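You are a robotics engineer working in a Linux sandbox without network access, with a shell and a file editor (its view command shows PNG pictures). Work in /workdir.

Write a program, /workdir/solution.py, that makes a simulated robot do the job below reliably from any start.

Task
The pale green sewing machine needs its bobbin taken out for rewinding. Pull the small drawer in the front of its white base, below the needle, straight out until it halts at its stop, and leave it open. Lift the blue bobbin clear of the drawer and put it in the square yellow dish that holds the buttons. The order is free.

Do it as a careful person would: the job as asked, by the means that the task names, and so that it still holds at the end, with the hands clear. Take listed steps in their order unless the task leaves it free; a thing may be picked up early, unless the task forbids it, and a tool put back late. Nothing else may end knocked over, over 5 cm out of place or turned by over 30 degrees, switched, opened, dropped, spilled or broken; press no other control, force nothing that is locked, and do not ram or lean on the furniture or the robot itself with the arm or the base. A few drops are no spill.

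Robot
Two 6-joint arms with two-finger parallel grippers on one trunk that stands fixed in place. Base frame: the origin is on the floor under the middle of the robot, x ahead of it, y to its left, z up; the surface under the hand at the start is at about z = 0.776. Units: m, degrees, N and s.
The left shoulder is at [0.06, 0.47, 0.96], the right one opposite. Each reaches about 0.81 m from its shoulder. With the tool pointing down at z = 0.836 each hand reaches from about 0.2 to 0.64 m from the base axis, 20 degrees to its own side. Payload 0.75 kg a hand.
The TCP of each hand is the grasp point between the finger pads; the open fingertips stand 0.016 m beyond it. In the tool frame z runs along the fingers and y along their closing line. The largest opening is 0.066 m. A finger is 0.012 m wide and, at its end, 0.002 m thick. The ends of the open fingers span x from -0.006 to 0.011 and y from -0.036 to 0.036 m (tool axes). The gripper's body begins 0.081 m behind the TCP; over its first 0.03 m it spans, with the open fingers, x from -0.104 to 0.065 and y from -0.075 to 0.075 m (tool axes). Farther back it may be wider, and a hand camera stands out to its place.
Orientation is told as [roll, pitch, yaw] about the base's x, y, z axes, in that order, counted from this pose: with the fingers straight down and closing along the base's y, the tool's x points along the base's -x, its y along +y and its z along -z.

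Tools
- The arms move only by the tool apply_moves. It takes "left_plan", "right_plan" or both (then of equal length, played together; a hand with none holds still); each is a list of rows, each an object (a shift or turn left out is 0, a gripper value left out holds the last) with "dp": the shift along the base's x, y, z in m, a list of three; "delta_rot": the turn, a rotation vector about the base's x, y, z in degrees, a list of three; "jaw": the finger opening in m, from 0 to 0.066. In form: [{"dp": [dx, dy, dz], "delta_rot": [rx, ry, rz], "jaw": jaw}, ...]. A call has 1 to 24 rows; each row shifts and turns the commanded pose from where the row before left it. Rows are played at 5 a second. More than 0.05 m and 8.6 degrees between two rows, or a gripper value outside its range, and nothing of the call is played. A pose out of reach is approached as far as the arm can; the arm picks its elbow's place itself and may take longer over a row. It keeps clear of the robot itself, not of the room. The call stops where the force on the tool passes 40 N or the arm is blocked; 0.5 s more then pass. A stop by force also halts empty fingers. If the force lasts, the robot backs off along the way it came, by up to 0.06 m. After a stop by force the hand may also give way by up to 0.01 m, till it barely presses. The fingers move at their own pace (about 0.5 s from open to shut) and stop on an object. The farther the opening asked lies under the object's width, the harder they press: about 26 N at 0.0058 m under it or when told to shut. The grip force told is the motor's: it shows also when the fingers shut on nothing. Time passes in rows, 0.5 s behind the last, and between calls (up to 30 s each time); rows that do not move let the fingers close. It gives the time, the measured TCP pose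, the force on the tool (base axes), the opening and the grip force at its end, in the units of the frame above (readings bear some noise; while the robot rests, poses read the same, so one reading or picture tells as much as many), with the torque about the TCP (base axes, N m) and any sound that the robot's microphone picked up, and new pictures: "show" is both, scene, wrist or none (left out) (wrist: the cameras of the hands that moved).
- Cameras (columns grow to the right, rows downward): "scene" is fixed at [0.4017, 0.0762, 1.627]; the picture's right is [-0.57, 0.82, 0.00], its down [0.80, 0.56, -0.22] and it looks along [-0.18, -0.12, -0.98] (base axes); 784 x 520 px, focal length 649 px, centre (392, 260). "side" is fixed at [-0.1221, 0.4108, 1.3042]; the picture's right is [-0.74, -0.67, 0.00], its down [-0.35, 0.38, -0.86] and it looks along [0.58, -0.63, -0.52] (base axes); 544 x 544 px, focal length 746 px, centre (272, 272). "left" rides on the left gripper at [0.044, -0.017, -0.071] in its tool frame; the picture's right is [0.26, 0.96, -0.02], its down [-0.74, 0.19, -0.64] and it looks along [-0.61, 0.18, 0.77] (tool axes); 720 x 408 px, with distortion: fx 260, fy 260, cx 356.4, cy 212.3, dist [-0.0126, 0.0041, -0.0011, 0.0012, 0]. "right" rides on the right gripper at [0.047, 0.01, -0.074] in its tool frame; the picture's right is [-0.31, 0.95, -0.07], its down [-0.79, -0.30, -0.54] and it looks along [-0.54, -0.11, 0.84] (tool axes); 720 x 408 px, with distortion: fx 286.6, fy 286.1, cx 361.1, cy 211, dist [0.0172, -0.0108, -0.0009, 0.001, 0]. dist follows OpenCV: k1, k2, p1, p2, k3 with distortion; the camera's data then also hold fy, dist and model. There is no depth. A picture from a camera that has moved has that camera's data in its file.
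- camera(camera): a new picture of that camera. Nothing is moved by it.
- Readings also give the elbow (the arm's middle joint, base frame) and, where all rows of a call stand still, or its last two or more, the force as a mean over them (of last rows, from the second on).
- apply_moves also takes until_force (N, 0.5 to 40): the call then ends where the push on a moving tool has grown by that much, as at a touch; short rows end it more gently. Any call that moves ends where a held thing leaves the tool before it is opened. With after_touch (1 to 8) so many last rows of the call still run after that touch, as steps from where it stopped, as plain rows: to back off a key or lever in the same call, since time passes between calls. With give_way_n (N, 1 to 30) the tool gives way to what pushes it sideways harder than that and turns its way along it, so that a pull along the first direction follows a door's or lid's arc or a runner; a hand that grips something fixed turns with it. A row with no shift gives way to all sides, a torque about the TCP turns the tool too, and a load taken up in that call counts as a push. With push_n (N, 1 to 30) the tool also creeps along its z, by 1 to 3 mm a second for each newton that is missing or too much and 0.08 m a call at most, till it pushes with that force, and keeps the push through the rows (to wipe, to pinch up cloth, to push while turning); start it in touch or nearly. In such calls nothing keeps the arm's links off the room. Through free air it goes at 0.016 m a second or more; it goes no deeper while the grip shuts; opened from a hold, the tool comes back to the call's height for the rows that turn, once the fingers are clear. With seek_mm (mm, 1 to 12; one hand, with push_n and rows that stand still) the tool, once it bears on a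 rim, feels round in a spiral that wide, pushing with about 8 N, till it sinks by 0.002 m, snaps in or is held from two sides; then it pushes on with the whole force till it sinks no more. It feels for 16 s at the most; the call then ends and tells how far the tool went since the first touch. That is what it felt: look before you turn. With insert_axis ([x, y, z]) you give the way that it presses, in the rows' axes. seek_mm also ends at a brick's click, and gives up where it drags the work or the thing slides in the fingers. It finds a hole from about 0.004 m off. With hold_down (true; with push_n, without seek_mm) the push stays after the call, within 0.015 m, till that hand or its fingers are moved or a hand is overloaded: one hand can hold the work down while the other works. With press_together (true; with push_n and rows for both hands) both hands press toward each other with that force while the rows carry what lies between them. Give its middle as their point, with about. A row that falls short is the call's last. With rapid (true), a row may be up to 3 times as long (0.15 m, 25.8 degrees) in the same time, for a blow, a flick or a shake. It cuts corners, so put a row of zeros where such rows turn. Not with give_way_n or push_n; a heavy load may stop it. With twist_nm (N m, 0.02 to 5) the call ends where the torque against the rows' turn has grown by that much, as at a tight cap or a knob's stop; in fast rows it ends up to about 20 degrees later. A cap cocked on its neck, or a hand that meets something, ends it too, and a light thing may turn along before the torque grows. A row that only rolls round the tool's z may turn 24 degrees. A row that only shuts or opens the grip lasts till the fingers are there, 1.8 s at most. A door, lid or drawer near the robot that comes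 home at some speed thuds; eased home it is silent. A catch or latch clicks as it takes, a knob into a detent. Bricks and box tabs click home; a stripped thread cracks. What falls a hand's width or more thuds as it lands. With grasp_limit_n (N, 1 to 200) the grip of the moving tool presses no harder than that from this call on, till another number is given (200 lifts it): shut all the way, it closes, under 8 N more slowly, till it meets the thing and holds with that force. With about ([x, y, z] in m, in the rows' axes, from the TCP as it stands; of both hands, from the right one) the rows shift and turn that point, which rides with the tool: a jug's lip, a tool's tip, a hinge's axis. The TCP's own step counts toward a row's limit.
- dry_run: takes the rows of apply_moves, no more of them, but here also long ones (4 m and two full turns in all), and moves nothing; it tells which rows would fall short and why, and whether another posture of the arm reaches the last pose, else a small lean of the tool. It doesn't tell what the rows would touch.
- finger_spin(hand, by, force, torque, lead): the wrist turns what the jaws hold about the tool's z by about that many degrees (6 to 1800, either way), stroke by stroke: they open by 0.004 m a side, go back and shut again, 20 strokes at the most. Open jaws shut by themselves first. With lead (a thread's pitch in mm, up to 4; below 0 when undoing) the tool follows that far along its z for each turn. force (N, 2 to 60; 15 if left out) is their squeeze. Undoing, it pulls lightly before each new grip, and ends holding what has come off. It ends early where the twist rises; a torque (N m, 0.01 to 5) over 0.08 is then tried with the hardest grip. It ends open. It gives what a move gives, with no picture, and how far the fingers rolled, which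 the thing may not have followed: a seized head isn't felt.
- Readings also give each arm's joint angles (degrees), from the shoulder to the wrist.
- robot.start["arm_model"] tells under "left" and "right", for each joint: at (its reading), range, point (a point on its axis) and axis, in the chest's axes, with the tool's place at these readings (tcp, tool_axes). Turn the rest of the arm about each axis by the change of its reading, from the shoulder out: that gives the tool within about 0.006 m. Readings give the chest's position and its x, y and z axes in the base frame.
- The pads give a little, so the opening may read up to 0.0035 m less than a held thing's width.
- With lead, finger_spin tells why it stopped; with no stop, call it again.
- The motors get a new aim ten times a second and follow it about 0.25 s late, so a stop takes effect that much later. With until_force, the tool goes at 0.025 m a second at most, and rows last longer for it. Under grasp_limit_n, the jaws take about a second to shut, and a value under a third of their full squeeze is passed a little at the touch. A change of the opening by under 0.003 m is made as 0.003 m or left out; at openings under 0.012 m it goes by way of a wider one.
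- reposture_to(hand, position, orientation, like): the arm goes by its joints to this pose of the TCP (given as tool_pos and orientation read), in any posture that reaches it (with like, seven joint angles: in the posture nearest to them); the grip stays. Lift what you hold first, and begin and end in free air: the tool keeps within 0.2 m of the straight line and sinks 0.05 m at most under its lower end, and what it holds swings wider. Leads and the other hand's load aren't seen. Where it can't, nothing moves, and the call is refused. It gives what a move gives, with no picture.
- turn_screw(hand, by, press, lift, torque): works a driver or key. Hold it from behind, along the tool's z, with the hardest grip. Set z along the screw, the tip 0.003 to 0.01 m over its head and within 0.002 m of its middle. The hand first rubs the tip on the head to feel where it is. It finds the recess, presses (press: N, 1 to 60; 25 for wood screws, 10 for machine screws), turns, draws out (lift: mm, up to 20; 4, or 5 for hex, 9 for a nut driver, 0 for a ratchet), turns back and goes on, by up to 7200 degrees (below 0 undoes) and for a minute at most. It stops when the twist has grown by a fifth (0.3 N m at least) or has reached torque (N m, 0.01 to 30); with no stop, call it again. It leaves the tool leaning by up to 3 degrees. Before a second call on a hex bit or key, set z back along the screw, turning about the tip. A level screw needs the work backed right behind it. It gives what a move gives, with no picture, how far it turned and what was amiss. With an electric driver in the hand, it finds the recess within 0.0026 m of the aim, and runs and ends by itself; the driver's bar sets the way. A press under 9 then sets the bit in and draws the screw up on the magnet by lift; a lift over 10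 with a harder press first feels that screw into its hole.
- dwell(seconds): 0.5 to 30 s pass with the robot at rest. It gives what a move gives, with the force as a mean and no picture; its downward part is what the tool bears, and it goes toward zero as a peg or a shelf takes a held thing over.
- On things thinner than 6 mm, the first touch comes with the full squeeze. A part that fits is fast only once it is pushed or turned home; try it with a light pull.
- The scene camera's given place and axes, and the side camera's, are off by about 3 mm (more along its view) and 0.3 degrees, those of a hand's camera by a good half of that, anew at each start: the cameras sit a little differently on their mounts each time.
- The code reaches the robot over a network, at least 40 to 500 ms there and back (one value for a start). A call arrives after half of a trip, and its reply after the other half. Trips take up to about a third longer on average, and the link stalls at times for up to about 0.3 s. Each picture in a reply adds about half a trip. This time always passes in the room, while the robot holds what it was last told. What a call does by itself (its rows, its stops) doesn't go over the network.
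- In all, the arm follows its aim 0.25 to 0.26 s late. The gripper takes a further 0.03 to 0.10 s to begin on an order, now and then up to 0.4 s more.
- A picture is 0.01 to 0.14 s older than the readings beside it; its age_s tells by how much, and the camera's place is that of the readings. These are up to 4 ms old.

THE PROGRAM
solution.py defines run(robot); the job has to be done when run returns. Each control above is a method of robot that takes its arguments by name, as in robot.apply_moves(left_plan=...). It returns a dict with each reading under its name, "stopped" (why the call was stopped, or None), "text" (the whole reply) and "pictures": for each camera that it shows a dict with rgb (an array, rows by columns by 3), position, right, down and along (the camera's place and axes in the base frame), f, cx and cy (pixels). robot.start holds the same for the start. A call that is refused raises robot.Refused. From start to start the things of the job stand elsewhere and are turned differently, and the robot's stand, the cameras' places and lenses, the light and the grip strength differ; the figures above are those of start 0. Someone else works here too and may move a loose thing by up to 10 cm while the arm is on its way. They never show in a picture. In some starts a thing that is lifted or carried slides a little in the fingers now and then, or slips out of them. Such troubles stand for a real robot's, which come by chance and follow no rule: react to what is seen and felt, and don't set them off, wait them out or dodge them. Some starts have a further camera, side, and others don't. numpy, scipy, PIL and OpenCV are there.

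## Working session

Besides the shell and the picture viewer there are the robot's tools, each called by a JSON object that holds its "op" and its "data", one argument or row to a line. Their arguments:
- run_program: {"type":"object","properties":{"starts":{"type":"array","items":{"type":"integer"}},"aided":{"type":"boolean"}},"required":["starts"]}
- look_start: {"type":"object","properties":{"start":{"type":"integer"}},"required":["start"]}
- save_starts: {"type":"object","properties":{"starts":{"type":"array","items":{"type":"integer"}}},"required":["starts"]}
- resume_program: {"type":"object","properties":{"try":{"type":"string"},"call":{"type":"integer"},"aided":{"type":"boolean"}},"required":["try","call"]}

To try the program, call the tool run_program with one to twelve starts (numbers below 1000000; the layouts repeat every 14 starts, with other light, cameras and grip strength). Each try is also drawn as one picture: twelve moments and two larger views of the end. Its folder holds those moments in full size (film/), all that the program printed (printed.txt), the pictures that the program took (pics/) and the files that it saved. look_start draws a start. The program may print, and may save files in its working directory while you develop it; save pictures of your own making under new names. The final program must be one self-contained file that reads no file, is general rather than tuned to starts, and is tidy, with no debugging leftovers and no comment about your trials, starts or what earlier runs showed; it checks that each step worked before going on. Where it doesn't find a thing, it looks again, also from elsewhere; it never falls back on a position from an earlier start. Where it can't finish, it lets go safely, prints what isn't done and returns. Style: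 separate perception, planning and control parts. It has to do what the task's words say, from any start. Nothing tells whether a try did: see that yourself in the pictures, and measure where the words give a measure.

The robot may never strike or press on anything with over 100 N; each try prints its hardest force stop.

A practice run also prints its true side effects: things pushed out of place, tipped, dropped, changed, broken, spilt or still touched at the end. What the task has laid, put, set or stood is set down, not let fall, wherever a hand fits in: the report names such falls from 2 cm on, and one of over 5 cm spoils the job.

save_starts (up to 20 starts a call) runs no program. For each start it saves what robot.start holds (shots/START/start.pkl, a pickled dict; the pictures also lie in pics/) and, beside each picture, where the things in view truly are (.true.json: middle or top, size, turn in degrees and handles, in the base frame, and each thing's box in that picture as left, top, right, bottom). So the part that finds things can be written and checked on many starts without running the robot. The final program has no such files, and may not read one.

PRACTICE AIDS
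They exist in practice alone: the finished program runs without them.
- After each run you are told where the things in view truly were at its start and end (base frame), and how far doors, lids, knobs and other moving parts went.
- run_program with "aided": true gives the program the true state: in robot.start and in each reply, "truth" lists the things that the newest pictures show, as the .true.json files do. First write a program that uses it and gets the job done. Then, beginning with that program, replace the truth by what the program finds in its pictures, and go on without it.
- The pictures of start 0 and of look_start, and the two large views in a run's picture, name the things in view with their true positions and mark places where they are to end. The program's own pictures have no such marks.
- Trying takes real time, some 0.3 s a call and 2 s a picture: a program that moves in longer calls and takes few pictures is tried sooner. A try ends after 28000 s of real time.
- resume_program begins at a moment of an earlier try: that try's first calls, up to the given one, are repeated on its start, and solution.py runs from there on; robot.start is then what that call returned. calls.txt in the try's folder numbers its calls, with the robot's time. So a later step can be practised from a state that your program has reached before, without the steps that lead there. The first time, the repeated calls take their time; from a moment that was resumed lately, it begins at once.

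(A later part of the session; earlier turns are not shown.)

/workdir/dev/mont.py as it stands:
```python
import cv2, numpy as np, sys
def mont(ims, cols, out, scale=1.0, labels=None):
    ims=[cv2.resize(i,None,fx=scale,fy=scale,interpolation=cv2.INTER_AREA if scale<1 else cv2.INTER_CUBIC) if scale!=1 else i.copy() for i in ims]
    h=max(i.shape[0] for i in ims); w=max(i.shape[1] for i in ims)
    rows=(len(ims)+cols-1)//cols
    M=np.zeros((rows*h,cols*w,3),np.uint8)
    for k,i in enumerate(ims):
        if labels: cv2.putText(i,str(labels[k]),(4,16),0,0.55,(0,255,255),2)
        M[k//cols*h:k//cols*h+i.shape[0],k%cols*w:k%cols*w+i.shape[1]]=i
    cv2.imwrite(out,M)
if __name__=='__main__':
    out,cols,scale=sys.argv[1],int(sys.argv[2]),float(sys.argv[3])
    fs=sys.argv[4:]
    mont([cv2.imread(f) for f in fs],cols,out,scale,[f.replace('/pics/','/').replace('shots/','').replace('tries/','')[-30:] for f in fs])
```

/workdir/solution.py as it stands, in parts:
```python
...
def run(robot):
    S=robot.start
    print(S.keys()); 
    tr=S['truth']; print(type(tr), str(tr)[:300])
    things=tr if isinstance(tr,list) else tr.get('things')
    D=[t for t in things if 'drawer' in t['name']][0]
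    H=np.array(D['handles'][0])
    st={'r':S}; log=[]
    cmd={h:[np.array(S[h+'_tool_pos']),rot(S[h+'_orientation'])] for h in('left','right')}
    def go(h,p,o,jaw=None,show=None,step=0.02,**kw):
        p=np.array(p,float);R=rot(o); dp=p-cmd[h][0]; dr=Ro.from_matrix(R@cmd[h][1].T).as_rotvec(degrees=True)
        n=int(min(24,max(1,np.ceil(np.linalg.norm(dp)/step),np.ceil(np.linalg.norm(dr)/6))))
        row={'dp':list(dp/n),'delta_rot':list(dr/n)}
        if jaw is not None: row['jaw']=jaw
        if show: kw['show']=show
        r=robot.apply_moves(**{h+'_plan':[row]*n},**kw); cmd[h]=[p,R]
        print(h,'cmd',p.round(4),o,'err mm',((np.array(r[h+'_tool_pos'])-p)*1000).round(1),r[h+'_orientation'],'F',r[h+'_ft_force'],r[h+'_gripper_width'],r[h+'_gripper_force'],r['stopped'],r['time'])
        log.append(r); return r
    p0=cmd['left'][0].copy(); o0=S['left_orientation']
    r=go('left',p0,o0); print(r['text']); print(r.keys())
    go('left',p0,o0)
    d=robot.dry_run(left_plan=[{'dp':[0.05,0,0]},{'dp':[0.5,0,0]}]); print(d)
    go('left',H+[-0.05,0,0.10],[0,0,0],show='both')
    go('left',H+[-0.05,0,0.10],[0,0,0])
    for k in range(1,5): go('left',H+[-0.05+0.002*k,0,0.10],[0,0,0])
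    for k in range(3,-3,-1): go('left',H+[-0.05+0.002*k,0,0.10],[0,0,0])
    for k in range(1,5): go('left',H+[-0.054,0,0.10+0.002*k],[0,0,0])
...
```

View /workdir/dev/a.png

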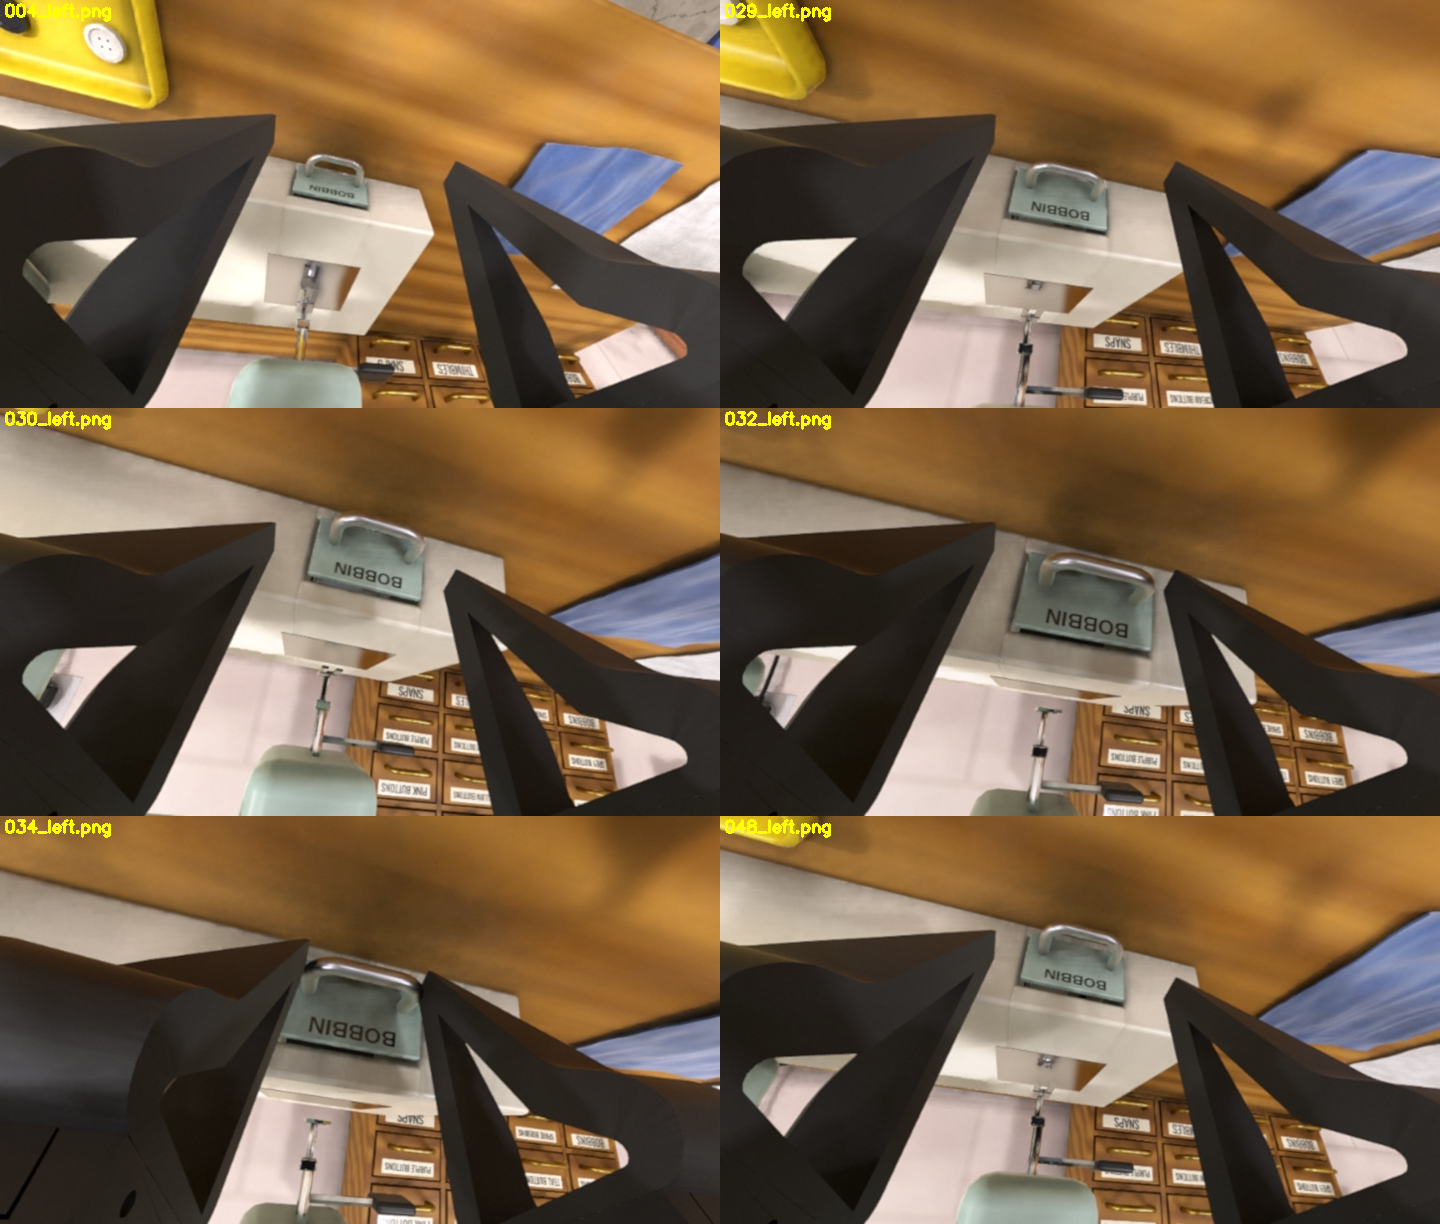

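View /workdir/dev/b.png

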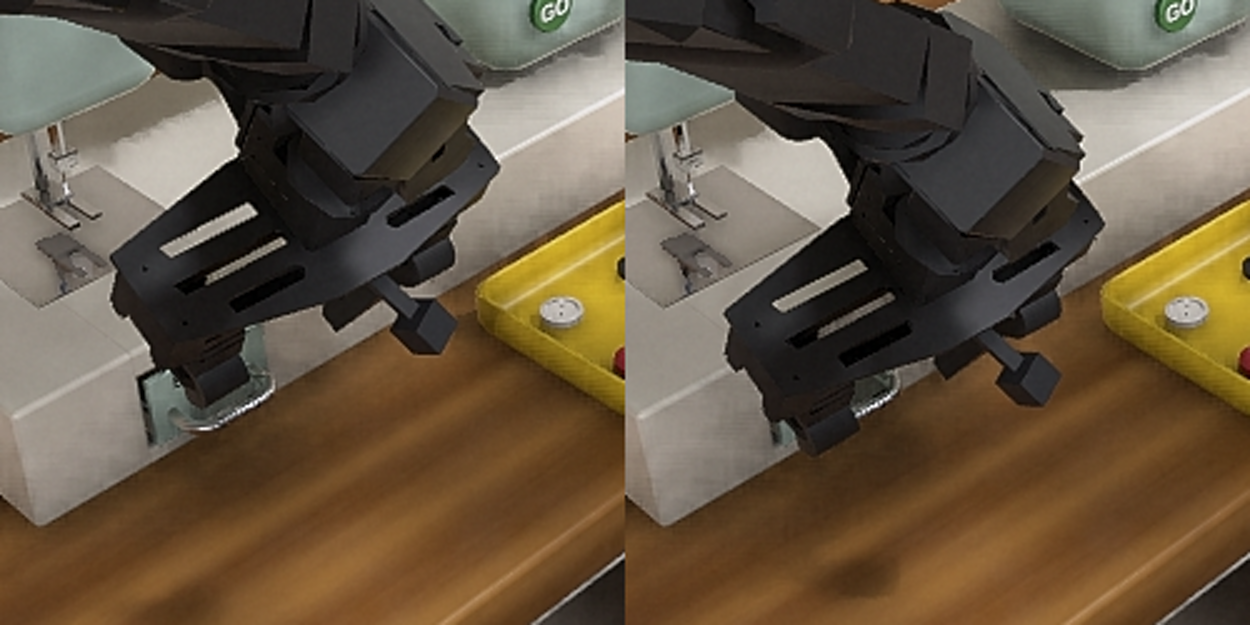

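```bash
cd /workdir; cat > dev/kin.py <<'E'
import numpy as np
from scipy.spatial.transform import Rotation as Ro
R0=np.diag([-1.,1,-1])
def rot(o): return Ro.from_euler('xyz',o,degrees=True).as_matrix()@R0
def pose(p,R):
    T=np.eye(4);T[:3,:3]=R;T[:3,3]=p;return T
def rv(v):
    a=np.linalg.norm(v)
    if a<1e-12: return np.eye(3)
    k=v/a;K=np.array([[0,-k[2],k[1]],[k[2],0,-k[0]],[-k[1],k[0],0]])
    return np.eye(3)+np.sin(a)*K+(1-np.cos(a))*K@K
class Kin:
    J=[0,1,3,4,5,6]
    def __init__(s,S,h):
        m=S['arm_model'][h]; c=np.array(S['chest position'])
        s.q0=np.radians(m['at'])[s.J]; s.pt=np.array(m['point'])[s.J]+c
        a=np.array(m['axis'])[s.J]; s.ax=a/np.linalg.norm(a,axis=1)[:,None]
        s.T0=pose(np.array(m['tcp'])+c,Ro.from_matrix(np.array(m['tool_axes']).T).as_matrix())
        s.rng=np.radians(m['range'])[s.J]
    def fk(s,q,jac=False):
        T=np.eye(4);A=[];P=[]
        for a,p,d in zip(s.ax,s.pt,q-s.q0):
            A.append(T[:3,:3]@a);P.append(T[:3,:3]@p+T[:3,3])
            R=rv(a*d);T=T@pose(p-R@p,R)
        T=T@s.T0
        if not jac: return T
        A=np.array(A);return T,np.vstack([np.cross(A,T[:3,3]-np.array(P)).T,A.T])
    def ik(s,T,q):
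        q=q.copy()
        for _ in range(50):
            F,J=s.fk(q,True)
            e=np.r_[T[:3,3]-F[:3,3],Ro.from_matrix(T[:3,:3]@F[:3,:3].T).as_rotvec()]
            if np.abs(e).max()<1e-7: break
            d=np.linalg.solve(J.T@J+1e-6*np.eye(6),J.T@e); q+=d*min(1,0.3/np.abs(d).max())
        return q
E
cat > dev/fr.py <<'E'
import sys,re,pickle; sys.path.insert(0,'dev')
from kin import *
np.set_printoptions(suppress=True,precision=2,linewidth=200)
L=pickle.load(open('runs/002_start0/log.pkl','rb')); K=Kin(L[0],'left')
rs=[r for r in L[1:] if 'left_tool_pos' in r]
ls=[l for l in open('runs/002_start0/printed.txt') if l.startswith('left cmd')]
qp=K.q0
for r,l in zip(rs,ls):
    m=re.match(r'left cmd \[(.*?)\] \[(.*?)\]',l); p=np.array(m[1].split(),float); o=np.array(m[2].split(','),float)
    qr=np.radians(r['left_joint angles'])[K.J]
    q=K.ik(pose(r['left_tool_pos'],rot(r['left_orientation'])),qr); qc=K.ik(pose(p,rot(o)),qr)
    print(p*1000,'q-qr',np.abs(np.degrees(q-qr)).max().round(2),'cmd-q',np.degrees(qc-q),'moved',np.degrees(q-qp)); qp=q
E
python3 dev/fr.py
```

```text
[ 325.2  142.1 1016.4] q-qr 0.06 cmd-q [-0.    0.03 -0.04 -0.    0.01 -0.  ] moved [ 0.01  0.01 -0.01  0.01  0.04 -0.03]
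[ 325.2  142.1 1016.4] q-qr 0.06 cmd-q [-0.    0.03 -0.04 -0.    0.01 -0.  ] moved [0. 0. 0. 0. 0. 0.]
[377.  84. 900.] q-qr 0.05 cmd-q [-0.2   0.99 -0.96 -0.01 -0.16 -0.2 ] moved [ -0.23  18.54  -7.17   0.02 -11.87  -0.25]
[377.  84. 900.] q-qr 0.12 cmd-q [-0.2   0.85 -0.75 -0.01 -0.24 -0.2 ] moved [ 0.    0.14 -0.21 -0.    0.08  0.  ]
[379.  84. 900.] q-qr 0.05 cmd-q [-0.21  0.94 -0.92 -0.07  0.05 -0.19] moved [-0.17  0.17 -0.28  0.05 -0.1  -0.18]
[381.  84. 900.] q-qr 0.07 cmd-q [-0.13  0.94 -1.01  0.01  0.21 -0.13] moved [-0.25  0.27 -0.36 -0.08  0.03 -0.23]
[383.  84. 900.] q-qr 0.09 cmd-q [-0.24  0.96 -1.05 -0.05  0.31 -0.22] moved [-0.07  0.24 -0.42  0.07  0.1  -0.08]
[385.  84. 900.] q-qr 0.11 cmd-q [-0.17  1.08 -1.41 -0.04  0.7  -0.16] moved [-0.24  0.15 -0.1  -0.01 -0.19 -0.24]
[383.  84. 900.] q-qr 0.1 cmd-q [ 0.    0.81 -0.94 -0.04  0.48  0.01] moved [ 0.   -0.01 -0.01 -0.    0.02  0.  ]
[381.  84. 900.] q-qr 0.05 cmd-q [ 0.17  0.52 -0.53 -0.05  0.22  0.18] moved [0.01 0.03 0.05 0.01 0.06 0.01]
[379.  84. 900.] q-qr 0.06 cmd-q [ 0.18  0.24 -0.34  0.    0.1   0.18] moved [ 0.17  0.02  0.27 -0.05 -0.07  0.18]
[377.  84. 900.] q-qr 0.19 cmd-q [ 0.23 -0.1  -0.2  -0.03  0.02  0.24] moved [ 0.12  0.08  0.32  0.03 -0.12  0.12]
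[375.  84. 900.] q-qr 0.08 cmd-q [ 0.31 -0.31 -0.25 -0.06 -0.01  0.22] moved [ 0.1  -0.05  0.49  0.03 -0.16  0.19]
[373.  84. 900.] q-qr 0.07 cmd-q [ 0.23 -0.55 -0.12 -0.07 -0.03  0.15] moved [ 0.26 -0.01  0.31  0.02 -0.17  0.25]
[373.  84. 902.] q-qr 0.05 cmd-q [ 0.22 -0.66 -0.35 -0.08  0.31  0.14] moved [ 0.01 -0.01  0.03  0.   -0.02  0.01]
[373.  84. 904.] q-qr 0.09 cmd-q [ 0.18 -0.73 -0.67 -0.03  0.48  0.09] moved [ 0.04 -0.04  0.12 -0.05  0.14  0.05]
[373.  84. 906.] q-qr 0.07 cmd-q [ 0.14 -0.87 -0.78  0.01  0.37  0.05] moved [ 0.03  0.02 -0.1  -0.03  0.43  0.04]
[373.  84. 908.] q-qr 0.07 cmd-q [ 0.15 -0.97 -0.93 -0.02  0.33  0.07] moved [-0.01 -0.01 -0.06  0.03  0.35 -0.02]
[373.  84. 906.] q-qr 0.06 cmd-q [ 0.15 -0.88 -0.56 -0.01  0.02  0.06] moved [ 0.    0.02 -0.16 -0.01 -0.    0.01]
[373.  84. 904.] q-qr 0.11 cmd-q [ 0.15 -0.72 -0.43  0.01 -0.13  0.05] moved [ 0.   -0.04  0.07 -0.02 -0.17  0.01]
[373.  84. 902.] q-qr 0.09 cmd-q [ 0.16 -0.68 -0.1  -0.04 -0.28  0.08] moved [-0.02  0.08 -0.13  0.05 -0.16 -0.03]
[373.  84. 900.] q-qr 0.06 cmd-q [ 0.17 -0.53  0.06  0.01 -0.17  0.07] moved [-0.01 -0.04  0.04 -0.05 -0.42  0.01]
[373.  84. 898.] q-qr 0.04 cmd-q [ 0.19 -0.41 -0.24 -0.08 -0.06  0.11] moved [-0.02 -0.01  0.49  0.08 -0.42 -0.04]
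[373.  84. 896.] q-qr 0.04 cmd-q [ 0.19 -0.3  -0.11 -0.06 -0.14  0.11] moved [ 0.    0.02  0.07 -0.01 -0.23  0.01]
[387.  84. 850.] q-qr 0.1 cmd-q [ 0.24 -0.5  -0.32 -0.51 -0.12  0.26] moved [  3.49  -0.01  11.49 -14.59 -18.99  11.35]
[412.  84. 835.] q-qr 0.08 cmd-q [ 0.14  0.92 -0.48 -0.25  0.17  0.39] moved [  2.45  -0.09   5.53 -22.08 -10.32  18.61]
[430.  84. 808.] q-qr 0.13 cmd-q [-0.19  1.08 -1.59  0.18  0.54  0.1 ] moved [-1.5   4.41 -1.28 -1.64 -3.    0.5 ]
[430.  84. 808.] q-qr 0.06 cmd-q [ 0.37  0.84 -1.6   0.06  0.03  0.15] moved [-0.57  0.24  0.01  0.12  0.51 -0.05]
[420.  84. 808.] q-qr 0.09 cmd-q [ 0.98 -0.04 -0.6   0.75 -0.09  0.7 ] moved [ 0.4   0.02  0.69 -1.38 -0.03  1.17]
[410.  84. 808.] q-qr 0.07 cmd-q [ 0.43 -0.85 -0.19  0.1   0.17  0.57] moved [ 1.58 -0.02  1.21  0.01 -0.36  1.85]
[400.  84. 808.] q-qr 0.06 cmd-q [ 0.62 -1.64  0.26  0.05  0.21  0.62] moved [ 0.86 -0.    1.1  -0.57 -0.1   1.63]
[390.  84. 808.] q-qr 0.1 cmd-q [ 0.9  -2.03  0.2   0.41  0.2   0.57] moved [ 0.8  -0.37  1.54 -0.92  0.    1.72]
[380.  84. 808.] q-qr 0.07 cmd-q [ 1.04 -2.17  0.38  0.5   0.25  0.62] moved [ 0.97 -0.58  1.24 -0.62 -0.02  1.61]
[370.  84. 808.] q-qr 0.12 cmd-q [ 0.93 -2.07  0.15  0.55  0.3   0.43] moved [ 1.23 -0.79  1.57 -0.53  0.03  1.82]
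[360.  84. 808.] q-qr 0.1 cmd-q [ 0.97 -2.15  0.25  0.51  0.41  0.49] moved [ 1.12 -0.58  1.19 -0.4  -0.    1.54]
[350.  84. 808.] q-qr 0.08 cmd-q [ 0.8  -2.14  0.21  0.35  0.46  0.62] moved [ 1.35 -0.63  1.25 -0.23  0.1   1.45]
[375.  84. 808.] q-qr 0.16 cmd-q [ 0.43 -0.41 -0.41  0.03 -0.07  0.87] moved [-2.54 -0.1  -2.55  1.39  0.23 -4.24]
[367.  84. 860.] q-qr 0.07 cmd-q [ 0.28 -2.18 -0.76  0.33  0.51  0.83] moved [ -2.45  -3.67  -5.29  19.24   9.55 -20.01]
[407.  84. 860.] q-qr 0.11 cmd-q [ 0.18 -0.06 -0.8   0.38  0.56  0.17] moved [-3.99  1.64 -6.59  1.42  1.33 -4.9 ]
```

```bash
cd /workdir; python3 - <<'E'
s=open('solution.py').read()
i=s.index("    p0=cmd['left']")
s=s[:i].replace("    print(S.keys()); \n","").replace("; print(type(tr), str(tr)[:300])","")+'''    def cam(c): log.append(robot.camera(camera=c))
    go('left',H+[-0.05,0,0.10],[0,0,0],show='wrist')
    for j in (0.05,0.035,0.02,0.0,0.066): go('left',H+[-0.05,0,0.10],[0,0,0],jaw=j,show='wrist')
    go('left',H+[-0.015,0.006,0.035],[0,-30,0])
    go('left',H+[0.014,0.006,0.000],[0,-30,0],show='wrist',step=0.005)
    go('left',H+[0.014,0.006,0.004],[0,-30,0],jaw=0,show='wrist')
    for k in range(1,9): go('left',H+[0.014-0.01*k,0.006,0.006],[0,-30,0],step=0.005,show='wrist' if k in(4,8) else None)
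    go('left',H+[-0.043,0.006,0.006],[0,-30,0])
    go('left',H+[-0.043,0.006,0.006],[0,-30,0],jaw=0.066,show='wrist')
    go('left',H+[-0.07,0.006,0.06],[0,-20,0],show='wrist')
    go('left',H+[-0.02,0.006,0.06],[0,-20,0],show='wrist')
    go('left',H+[0.0,0.006,0.04],[0,-20,0],show='wrist')
    go('left',H+[-0.04,0.006,0.07],[0,0,0],show='wrist')
    go('left',H+[-0.06,0.006,0.08],[0,0,90],show='wrist')
    cam('side')
    go('left',H+[-0.015,0.006,0.06],[0,0,90],show='wrist')
    cam('side')
    go('left',H+[-0.06,0.006,0.08],[0,0,90])
    go('left',H+[-0.06,0.006,0.08],[0,0,179],show='wrist')
    go('left',H+[-0.01,0.006,0.05],[0,0,179],show='wrist')
    cam('side')
    go('left',H+[-0.08,0.1,0.15],[0,0,90],show='both')
    cam('side');cam('right')
    pickle.dump([S]+log,open('log.pkl','wb'))
'''
open('solution.py','w').write(s)
E
```

```text
(no output)
```

{"op": "run_program", "data": {
  "starts": [0],
  "aided": true
}}

```text
start 0: the program ran to its end; ended at 54 s after 34 calls; force stops 0; side effects: under bobbin was dragged, not carried; picture: runs/003_start0/film.png
truly, at the start (base frame, m): sewing machine bobbin drawer middle [0.47, 0.084, 0.795], slid to 0.0 (shut 0.0, open 0.055); fitted bobbin middle [0.478, 0.096, 0.796], turned 30.0 degrees; button saucer top [0.369, -0.096, 0.779], turned 180.0 degrees; sewing machine start button middle [0.489, -0.16, 0.876], slid to -0.0 (shut 0.0, open 0.003); sewing machine power switch middle [0.482, -0.215, 0.872], turned to -0.0 degrees (shut 0.0, open 36.0); sewing machine bobbin winder middle [0.559, -0.175, 1.053], slid to 0.0 (shut 0.0, open 0.02); sewing button middle [0.344, -0.119, 0.782], turned 180.0 degrees; button saucer middle [0.369, -0.096, 0.786], turned 180.0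 degrees; sewing button middle [0.344, -0.069, 0.782], turned 180.0 degrees; sewing button middle [0.394, -0.122, 0.782], turned 180.0 degrees; sewing machine middle [0.547, -0.04, 0.918], turned -90.0 degrees; sewing button middle [0.395, -0.072, 0.782], turned 180.0 degrees; sewing machine needle bar middle [0.541, 0.084, 0.893], slid to -0.0 (shut 0.0, open 0.012); sewing machine hand wheel middle [0.553, -0.259, 0.986], turned to 0.0 degrees (shut 0.0, open 360.0); sewing machine presser foot middle [0.562, 0.127, 0.892], slid to 0.0 (shut 0.0, open 0.012); denim patch middle [0.436, 0.322, 0.777], its own corners [[0.515, 0.258, 0.778], [0.498, 0.395, 0.777], [0.361, 0.383, 0.777], [0.378, 0.247, 0.778]], 100% lying open
truly, at the end (base frame, m): sewing machine bobbin drawer middle [0.432, 0.084, 0.795], slid to 0.0375 (shut 0.0, open 0.055); fitted bobbin middle [0.441, 0.096, 0.796], turned 31.0 degrees; button saucer top [0.369, -0.096, 0.779], turned 180.0 degrees; sewing machine start button middle [0.489, -0.16, 0.876], slid to -0.0 (shut 0.0, open 0.003); sewing machine needle bar middle [0.541, 0.084, 0.893], slid to -0.0 (shut 0.0, open 0.012); sewing machine presser foot middle [0.562, 0.127, 0.892], slid to 0.0 (shut 0.0, open 0.012); sewing machine power switch middle [0.482, -0.215, 0.872], turned to -0.0 degrees (shut 0.0, open 36.0); denim patch middle [0.436, 0.322, 0.777], its own corners [[0.515, 0.258, 0.778], [0.498, 0.395, 0.777], [0.361, 0.383, 0.777], [0.378, 0.247, 0.778]], 100% lying open; sewing machine bobbin winder middle [0.559, -0.175, 1.053], slid to 0.0 (shut 0.0, open 0.02); sewing button middle [0.344, -0.119, 0.782], turned 180.0 degrees; button saucer middle [0.369, -0.096, 0.786], turned 180.0 degrees; sewing button middle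 [0.344, -0.069, 0.782], turned 180.0 degrees; sewing button middle [0.394, -0.122, 0.782], turned 180.0 degrees; sewing machine middle [0.547, -0.04, 0.918], turned -90.0 degrees; sewing button middle [0.395, -0.072, 0.782], turned 180.0 degrees; sewing machine hand wheel middle [0.553, -0.259, 0.986], turned to -0.0 degrees (shut 0.0, open 360.0)
truly, parts that move: sewing machine bobbin drawer slides from 0 (shut) to 55 (open) mm: 0 at the start, 0 to 55 on the way, 37.5 at the end; sewing machine start button slides from 0 (shut) to 3 (open) mm: -0 at the start, -0 to -0 on the way, -0 at the end; sewing machine power switch turns from 0 (shut) to 36 (open) degrees: -0 at the start, -0 to -0 on the way, -0 at the end; sewing machine bobbin winder slides from 0 (shut) to 20 (open) mm: 0 at the start, 0 to 0 on the way, 0 at the end; sewing machine needle bar slides from 0 (shut) to 12 (open) mm: -0 at the start, -0 to -0 on the way, -0 at the end; sewing machine hand wheel turns from 0 (shut) to 360 (open) degrees: 0 at the start, 0 to 0 on the way, -0 at the end; sewing machine presser foot slides from 0 (shut) to 12 (open) mm: 0 at the start, 0 to 0 on the way, 0 at the end
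left cmd [0.421 0.09  0.806] [0, -30, 0] err mm [ 1.3  3.  -4. ] [0.2, -30.2, -0.3] F [10.1, -14.0, -1.2] 0.0445 25.9 None 18.8
left cmd [0.411 0.09  0.806] [0, -30, 0] err mm [ 2.2  3.  -4.2] [0.2, -30.2, -0.3] F [10.0, -11.6, -1.8] 0.0445 26.2 None 20.2
left cmd [0.401 0.09  0.806] [0, -30, 0] err mm [ 1.7  3.  -4.2] [0.3, -30.1, -0.3] F [9.5, -11.5, -2.2] 0.0445 26.1 None 21.5
left cmd [0.391 0.09  0.806] [0, -30, 0] err mm [ 2.3  3.1 -4.1] [0.3, -30.1, -0.3] F [9.0, -10.5, -3.0] 0.0445 25.5 None 22.8
left cmd [0.381 0.09  0.806] [0, -30, 0] err mm [ 2.5  3.1 -4. ] [0.3, -30.2, -0.3] F [8.3, -10.3, -2.4] 0.0445 25.9 None 24.2
left cmd [0.371 0.09  0.806] [0, -30, 0] err mm [10.9  3.8 -4. ] [0.0, -30.8, 0.1] F [25.8, -26.4, -11.1] 0.0445 25.4 None 25.6
left cmd [0.361 0.09  0.806] [0, -30, 0] err mm [-1.3  5.1 -8.8] [1.1, -29.5, -0.9] F [-3.7, 7.0, -1.0] 0.0 18.2 stopped in row 3 (left hand): the held thing left the tool; the commanded pose is now the measured one 27.6
left cmd [0.384 0.09  0.806] [0, -30, 0] err mm [-4.   5.3 -5. ] [0.8, -29.8, -0.7] F [-9.3, 10.8, 4.7] 0.0 17.9 None 28.9
left cmd [0.384 0.09  0.806] [0, -30, 0] err mm [-4.1  5.7 -5.2] [0.8, -29.5, -0.5] F [-4.4, 6.2, -0.3] 0.0659 0.1 None 31.2
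left cmd [0.357 0.09  0.86 ] [0, -20, 0] err mm [ -2.9   6.7 -21.9] [2.3, -18.7, -1.5] F [-1.0, -0.2, -9.0] 0.0659 0.1 None 32.9
left cmd [0.407 0.09  0.86 ] [0, -20, 0] err mm [-2.2  4.1 -5.1] [0.3, -19.7, -0.8] F [-10.3, 12.1, 0.6] 0.0659 0.1 None 34.3
left cmd [0.427 0.09  0.84 ] [0, -20, 0] err mm [-3.   5.  -4.7] [0.7, -19.5, -0.7] F [-9.8, 12.4, 2.5] 0.0659 0.0 None 35.6
left cmd [0.387 0.09  0.87 ] [0, 0, 0] err mm [-0.7  3.1 -6.8] [0.4, 0.1, -0.5] F [-12.3, 11.9, -1.5] 0.0659 0.2 None 37.5
left cmd [0.367 0.09  0.88 ] [0, 0, 90] err mm [  1.2   4.5 -20.9] [1.2, -2.3, 89.5] F [13.5, -16.2, -3.6] 0.0659 0.0 None 41.5
left cmd [0.412 0.09  0.86 ] [0, 0, 90] err mm [-2.5  3.4 -5.5] [0.3, -0.8, 89.7] F [-14.5, 14.9, 0.2] 0.0659 0.0 None 43.4
left cmd [0.367 0.09  0.88 ] [0, 0, 90] err mm [  1.7   4.7 -20.7] [1.5, -2.4, 89.7] F [13.2, -15.8, -2.8] 0.0659 0.0 None 45.3
left cmd [0.367 0.09  0.88 ] [0, 0, 179] err mm [  0.5   4.1 -20.4] [0.1, -2.8, 124.4] F [12.7, -16.0, -3.5] 0.0659 0.0 None 47.5
left cmd [0.417 0.09  0.85 ] [0, 0, 179] err mm [-1.3  5.3 -4.3] [0.1, -1.3, 124.8] F [-18.7, 16.8, 3.3] 0.0657 0.1 None 49.0
left cmd [0.347 0.184 0.95 ] [0, 0, 90] err mm [  3.8   0.2 -14.1] [2.1, 0.1, 36.1] F [11.0, -12.5, -1.8] 0.0659 0.0 None 53.2
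```

```bash
cd /workdir/runs/003_start0/pics; ls *.png | tr '\n' ' '; head -12 ../printed.txt | cut -c1-200; python3 ../../../dev/mont.py ../../../dev/a.png 2 1 $(ls *_left.png | sed -n '6p;9p;10p;13,19p')
```

```text
000_left.png 000_right.png 000_scene.png 000_side.png 001_left.png 002_left.png 003_left.png 004_left.png 006_left.png 007_left.png 010_left.png 011_left.png 016_left.png 021_left.png 024_left.png 025_left.png 026_left.png 028_left.png 029_left.png 030_left.png 032_side.png 033_left.png 034_side.png 036_left.png 038_left.png 039_side.png 040_left.png 040_scene.png 041_side.png 042_right.png left cmd [0.377 0.084 0.9  ] [0, 0, 0] err mm [-3.9  3.3  3.1] [0.1, 0.1, 0.0] F [-11.7, 13.3, -0.3] 0.0659 0.1 None 2.3
left cmd [0.377 0.084 0.9  ] [0, 0, 0] err mm [-2.8  1.8  3.1] [-0.3, -0.2, 0.0] F [-4.9, 6.1, 1.2] 0.05 0.1 None 3.6
left cmd [0.377 0.084 0.9  ] [0, 0, 0] err mm [-2.8  1.8  3.1] [-0.3, -0.2, 0.0] F [-11.2, 13.2, -1.2] 0.0351 0.1 None 4.7
left cmd [0.377 0.084 0.9  ] [0, 0, 0] err mm [-2.8  1.8  3.1] [-0.3, -0.2, 0.0] F [-12.6, 13.9, -1.3] 0.0199 0.1 None 6.0
left cmd [0.377 0.084 0.9  ] [0, 0, 0] err mm [-2.8  1.8  3.1] [-0.3, -0.2, 0.0] F [-11.3, 12.7, -0.8] 0.0 20.3 None 7.3
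left cmd [0.377 0.084 0.9  ] [0, 0, 0] err mm [-2.9  1.7  3.1] [-0.3, -0.2, 0.0] F [1.5, -1.9, 1.2] 0.0659 0.1 None 9.6
left cmd [0.412 0.09  0.835] [0, -30, 0] err mm [0.2 0.9 6.8] [-0.7, -30.0, 0.3] F [1.7, -3.1, 5.1] 0.0659 0.0 None 11.6
left cmd [0.441 0.09  0.8  ] [0, -30, 0] err mm [-5.   3.5  2.4] [0.0, -29.7, -0.4] F [-10.2, 11.7, 4.4] 0.0659 0.0 None 14.3
left cmd [0.441 0.09  0.804] [0, -30, 0] err mm [-4.1  2.8 -1.8] [0.0, -29.7, -0.4] F [-2.4, 3.2, 0.7] 0.0445 26.1 None 15.9
left cmd [0.431 0.09  0.806] [0, -30, 0] err mm [ 1.1  3.  -4.1] [0.1, -30.2, -0.3] F [10.6, -12.7, -2.2] 0.0445 26.3 None 17.4
left cmd [0.421 0.09  0.806] [0, -30, 0] err mm [ 1.3  3.  -4. ] [0.2, -30.2, -0.3] F [10.1, -14.0, -1.2] 0.0445 25.9 None 18.8
left cmd [0.411 0.09  0.806] [0, -30, 0] err mm [ 2.2  3.  -4.2] [0.2, -30.2, -0.3] F [10.0, -11.6, -1.8] 0.0445 26.2 None 20.2
```

View /workdir/dev/a.png

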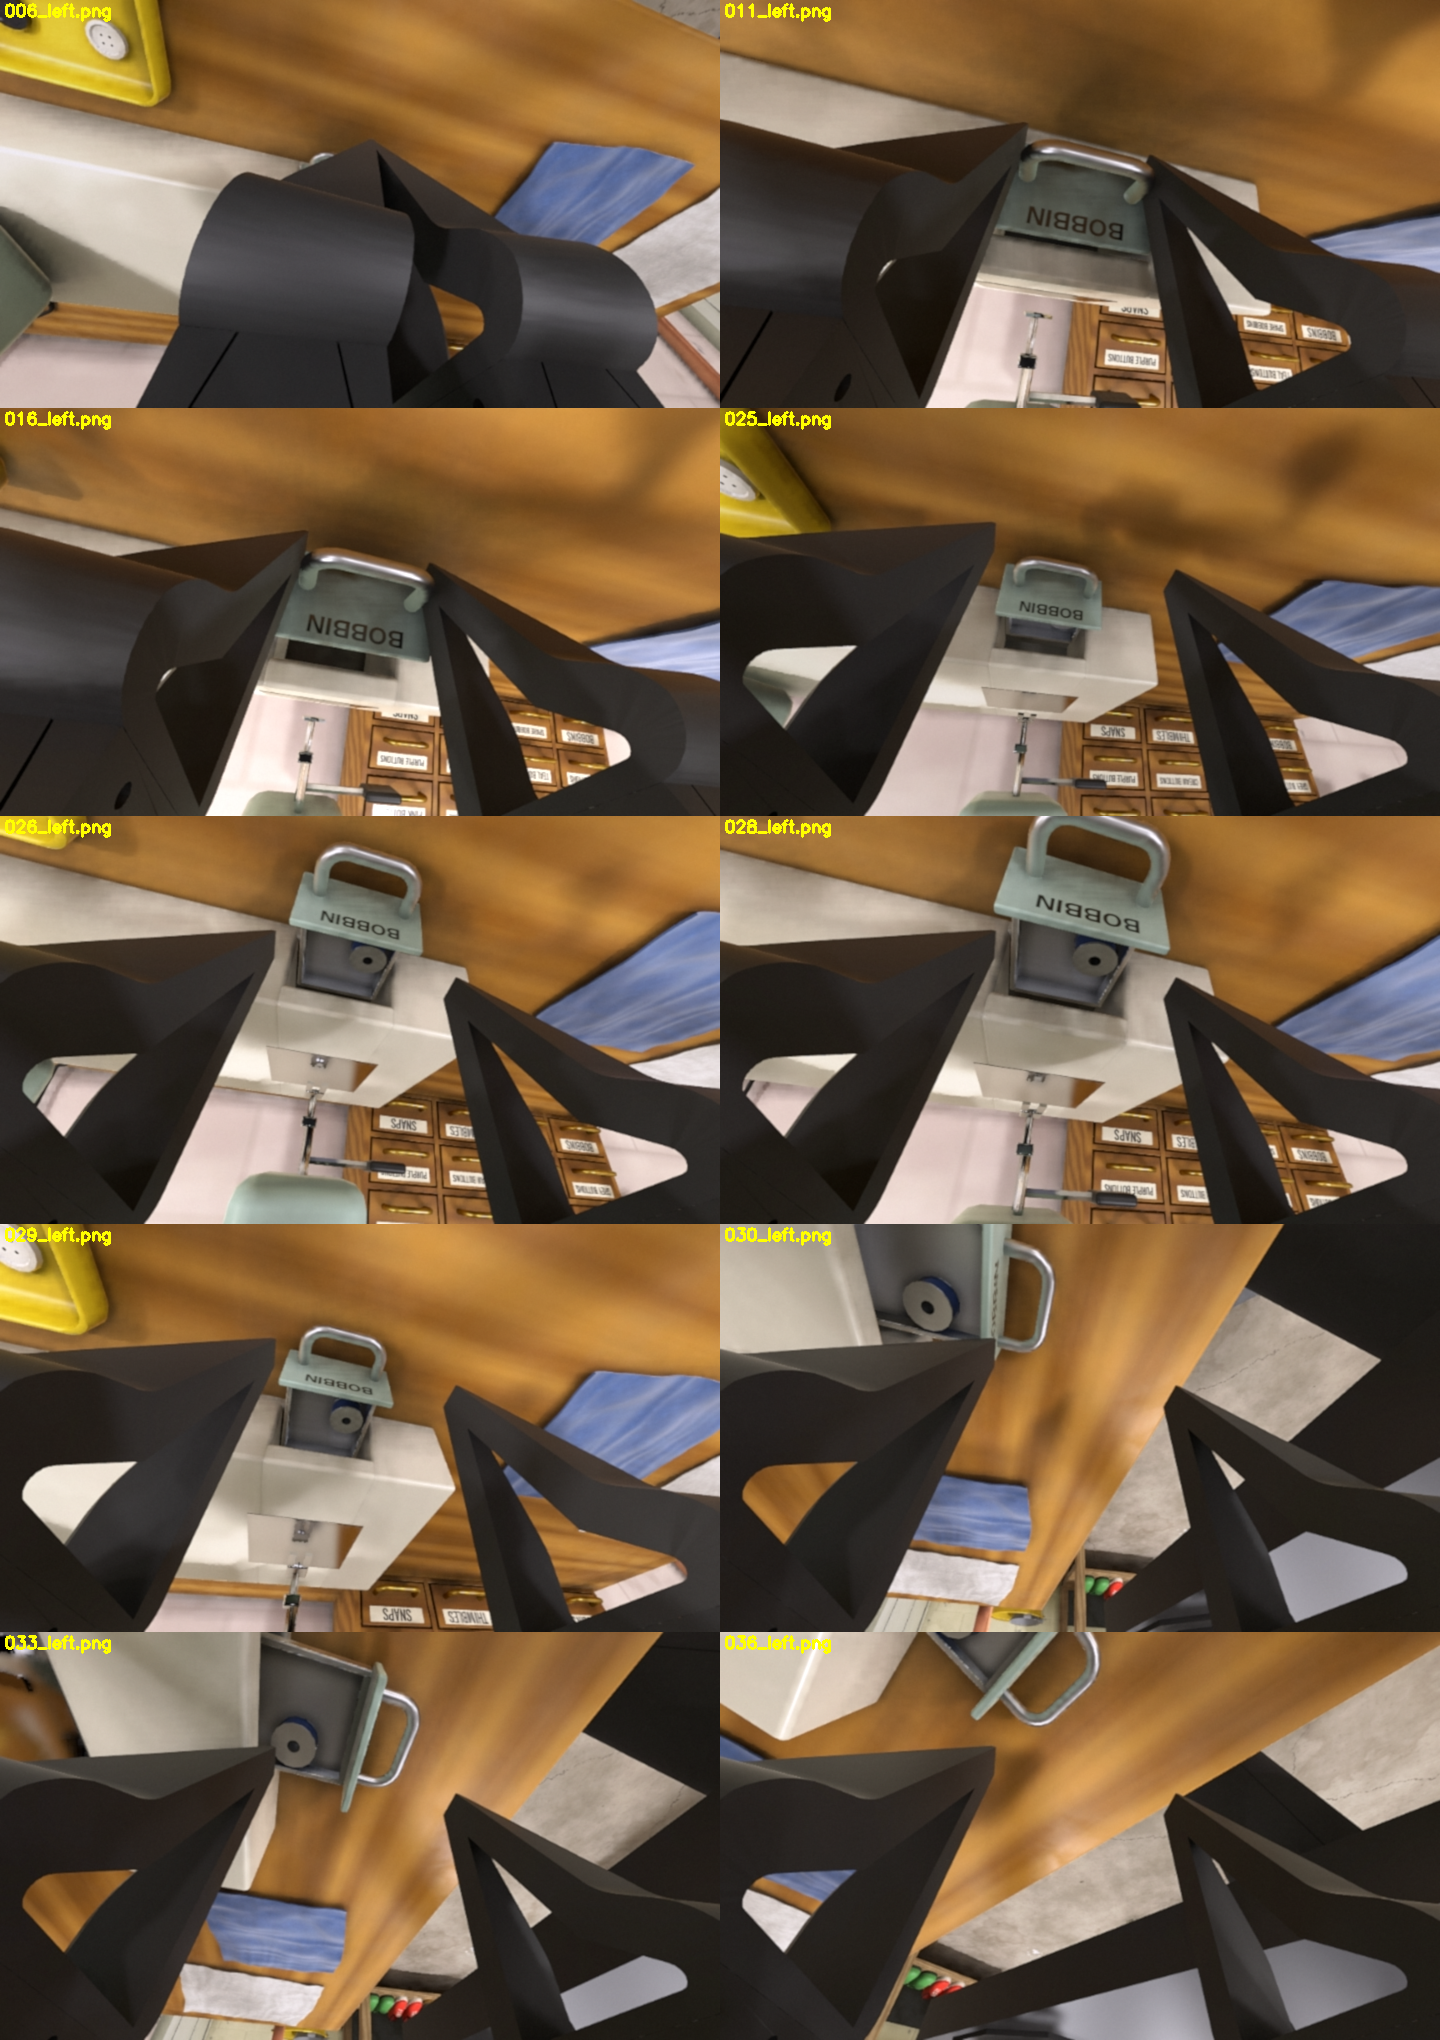

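```bash
cd /workdir; cat > dev/zoom.py <<'E'
import cv2,numpy as np,sys
sys.path.insert(0,'/workdir/dev')
from mont import mont
def zoom(im,x0,y0,w,h,k,grid=20,gamma=0.75):
    if isinstance(im,str): im=cv2.imread(im)
    M=np.array([[k,0,-k*x0],[0,k,-k*y0]],float)
    z=cv2.warpAffine(im,M,(int(w*k),int(h*k)),flags=cv2.INTER_CUBIC)
    z=(255*(z/255.)**gamma).astype(np.uint8)
    if grid:
        for x in range((x0//grid+1)*grid,x0+w,grid):
            cv2.putText(z,str(x),(int((x-x0)*k)-12,12),0,0.4,(0,255,255),1)
            for y in range((y0//grid+1)*grid,y0+h,grid): cv2.circle(z,(int((x-x0)*k),int((y-y0)*k)),1,(0,0,255),-1)
        for y in range((y0//grid+1)*grid,y0+h,grid): cv2.putText(z,str(y),(0,int((y-y0)*k)+4),0,0.4,(0,255,255),1)
    return z
E
python3 -c "
import sys; sys.path.insert(0,'dev')
from zoom import *
P='runs/003_start0/pics/'
mont([zoom(P+'028_left.png',260,0,200,240,3.5),zoom(P+'033_left.png',230,0,200,200,3.5),zoom(P+'030_left.png',135,0,200,150,3.5),zoom(P+'041_side.png',30,330,130,100,5.3)],2,'dev/a.png')
im=cv2.imread('dev/a.png');cv2.imwrite('dev/a.png',im[:1380])"
```

```text
(no output)
```

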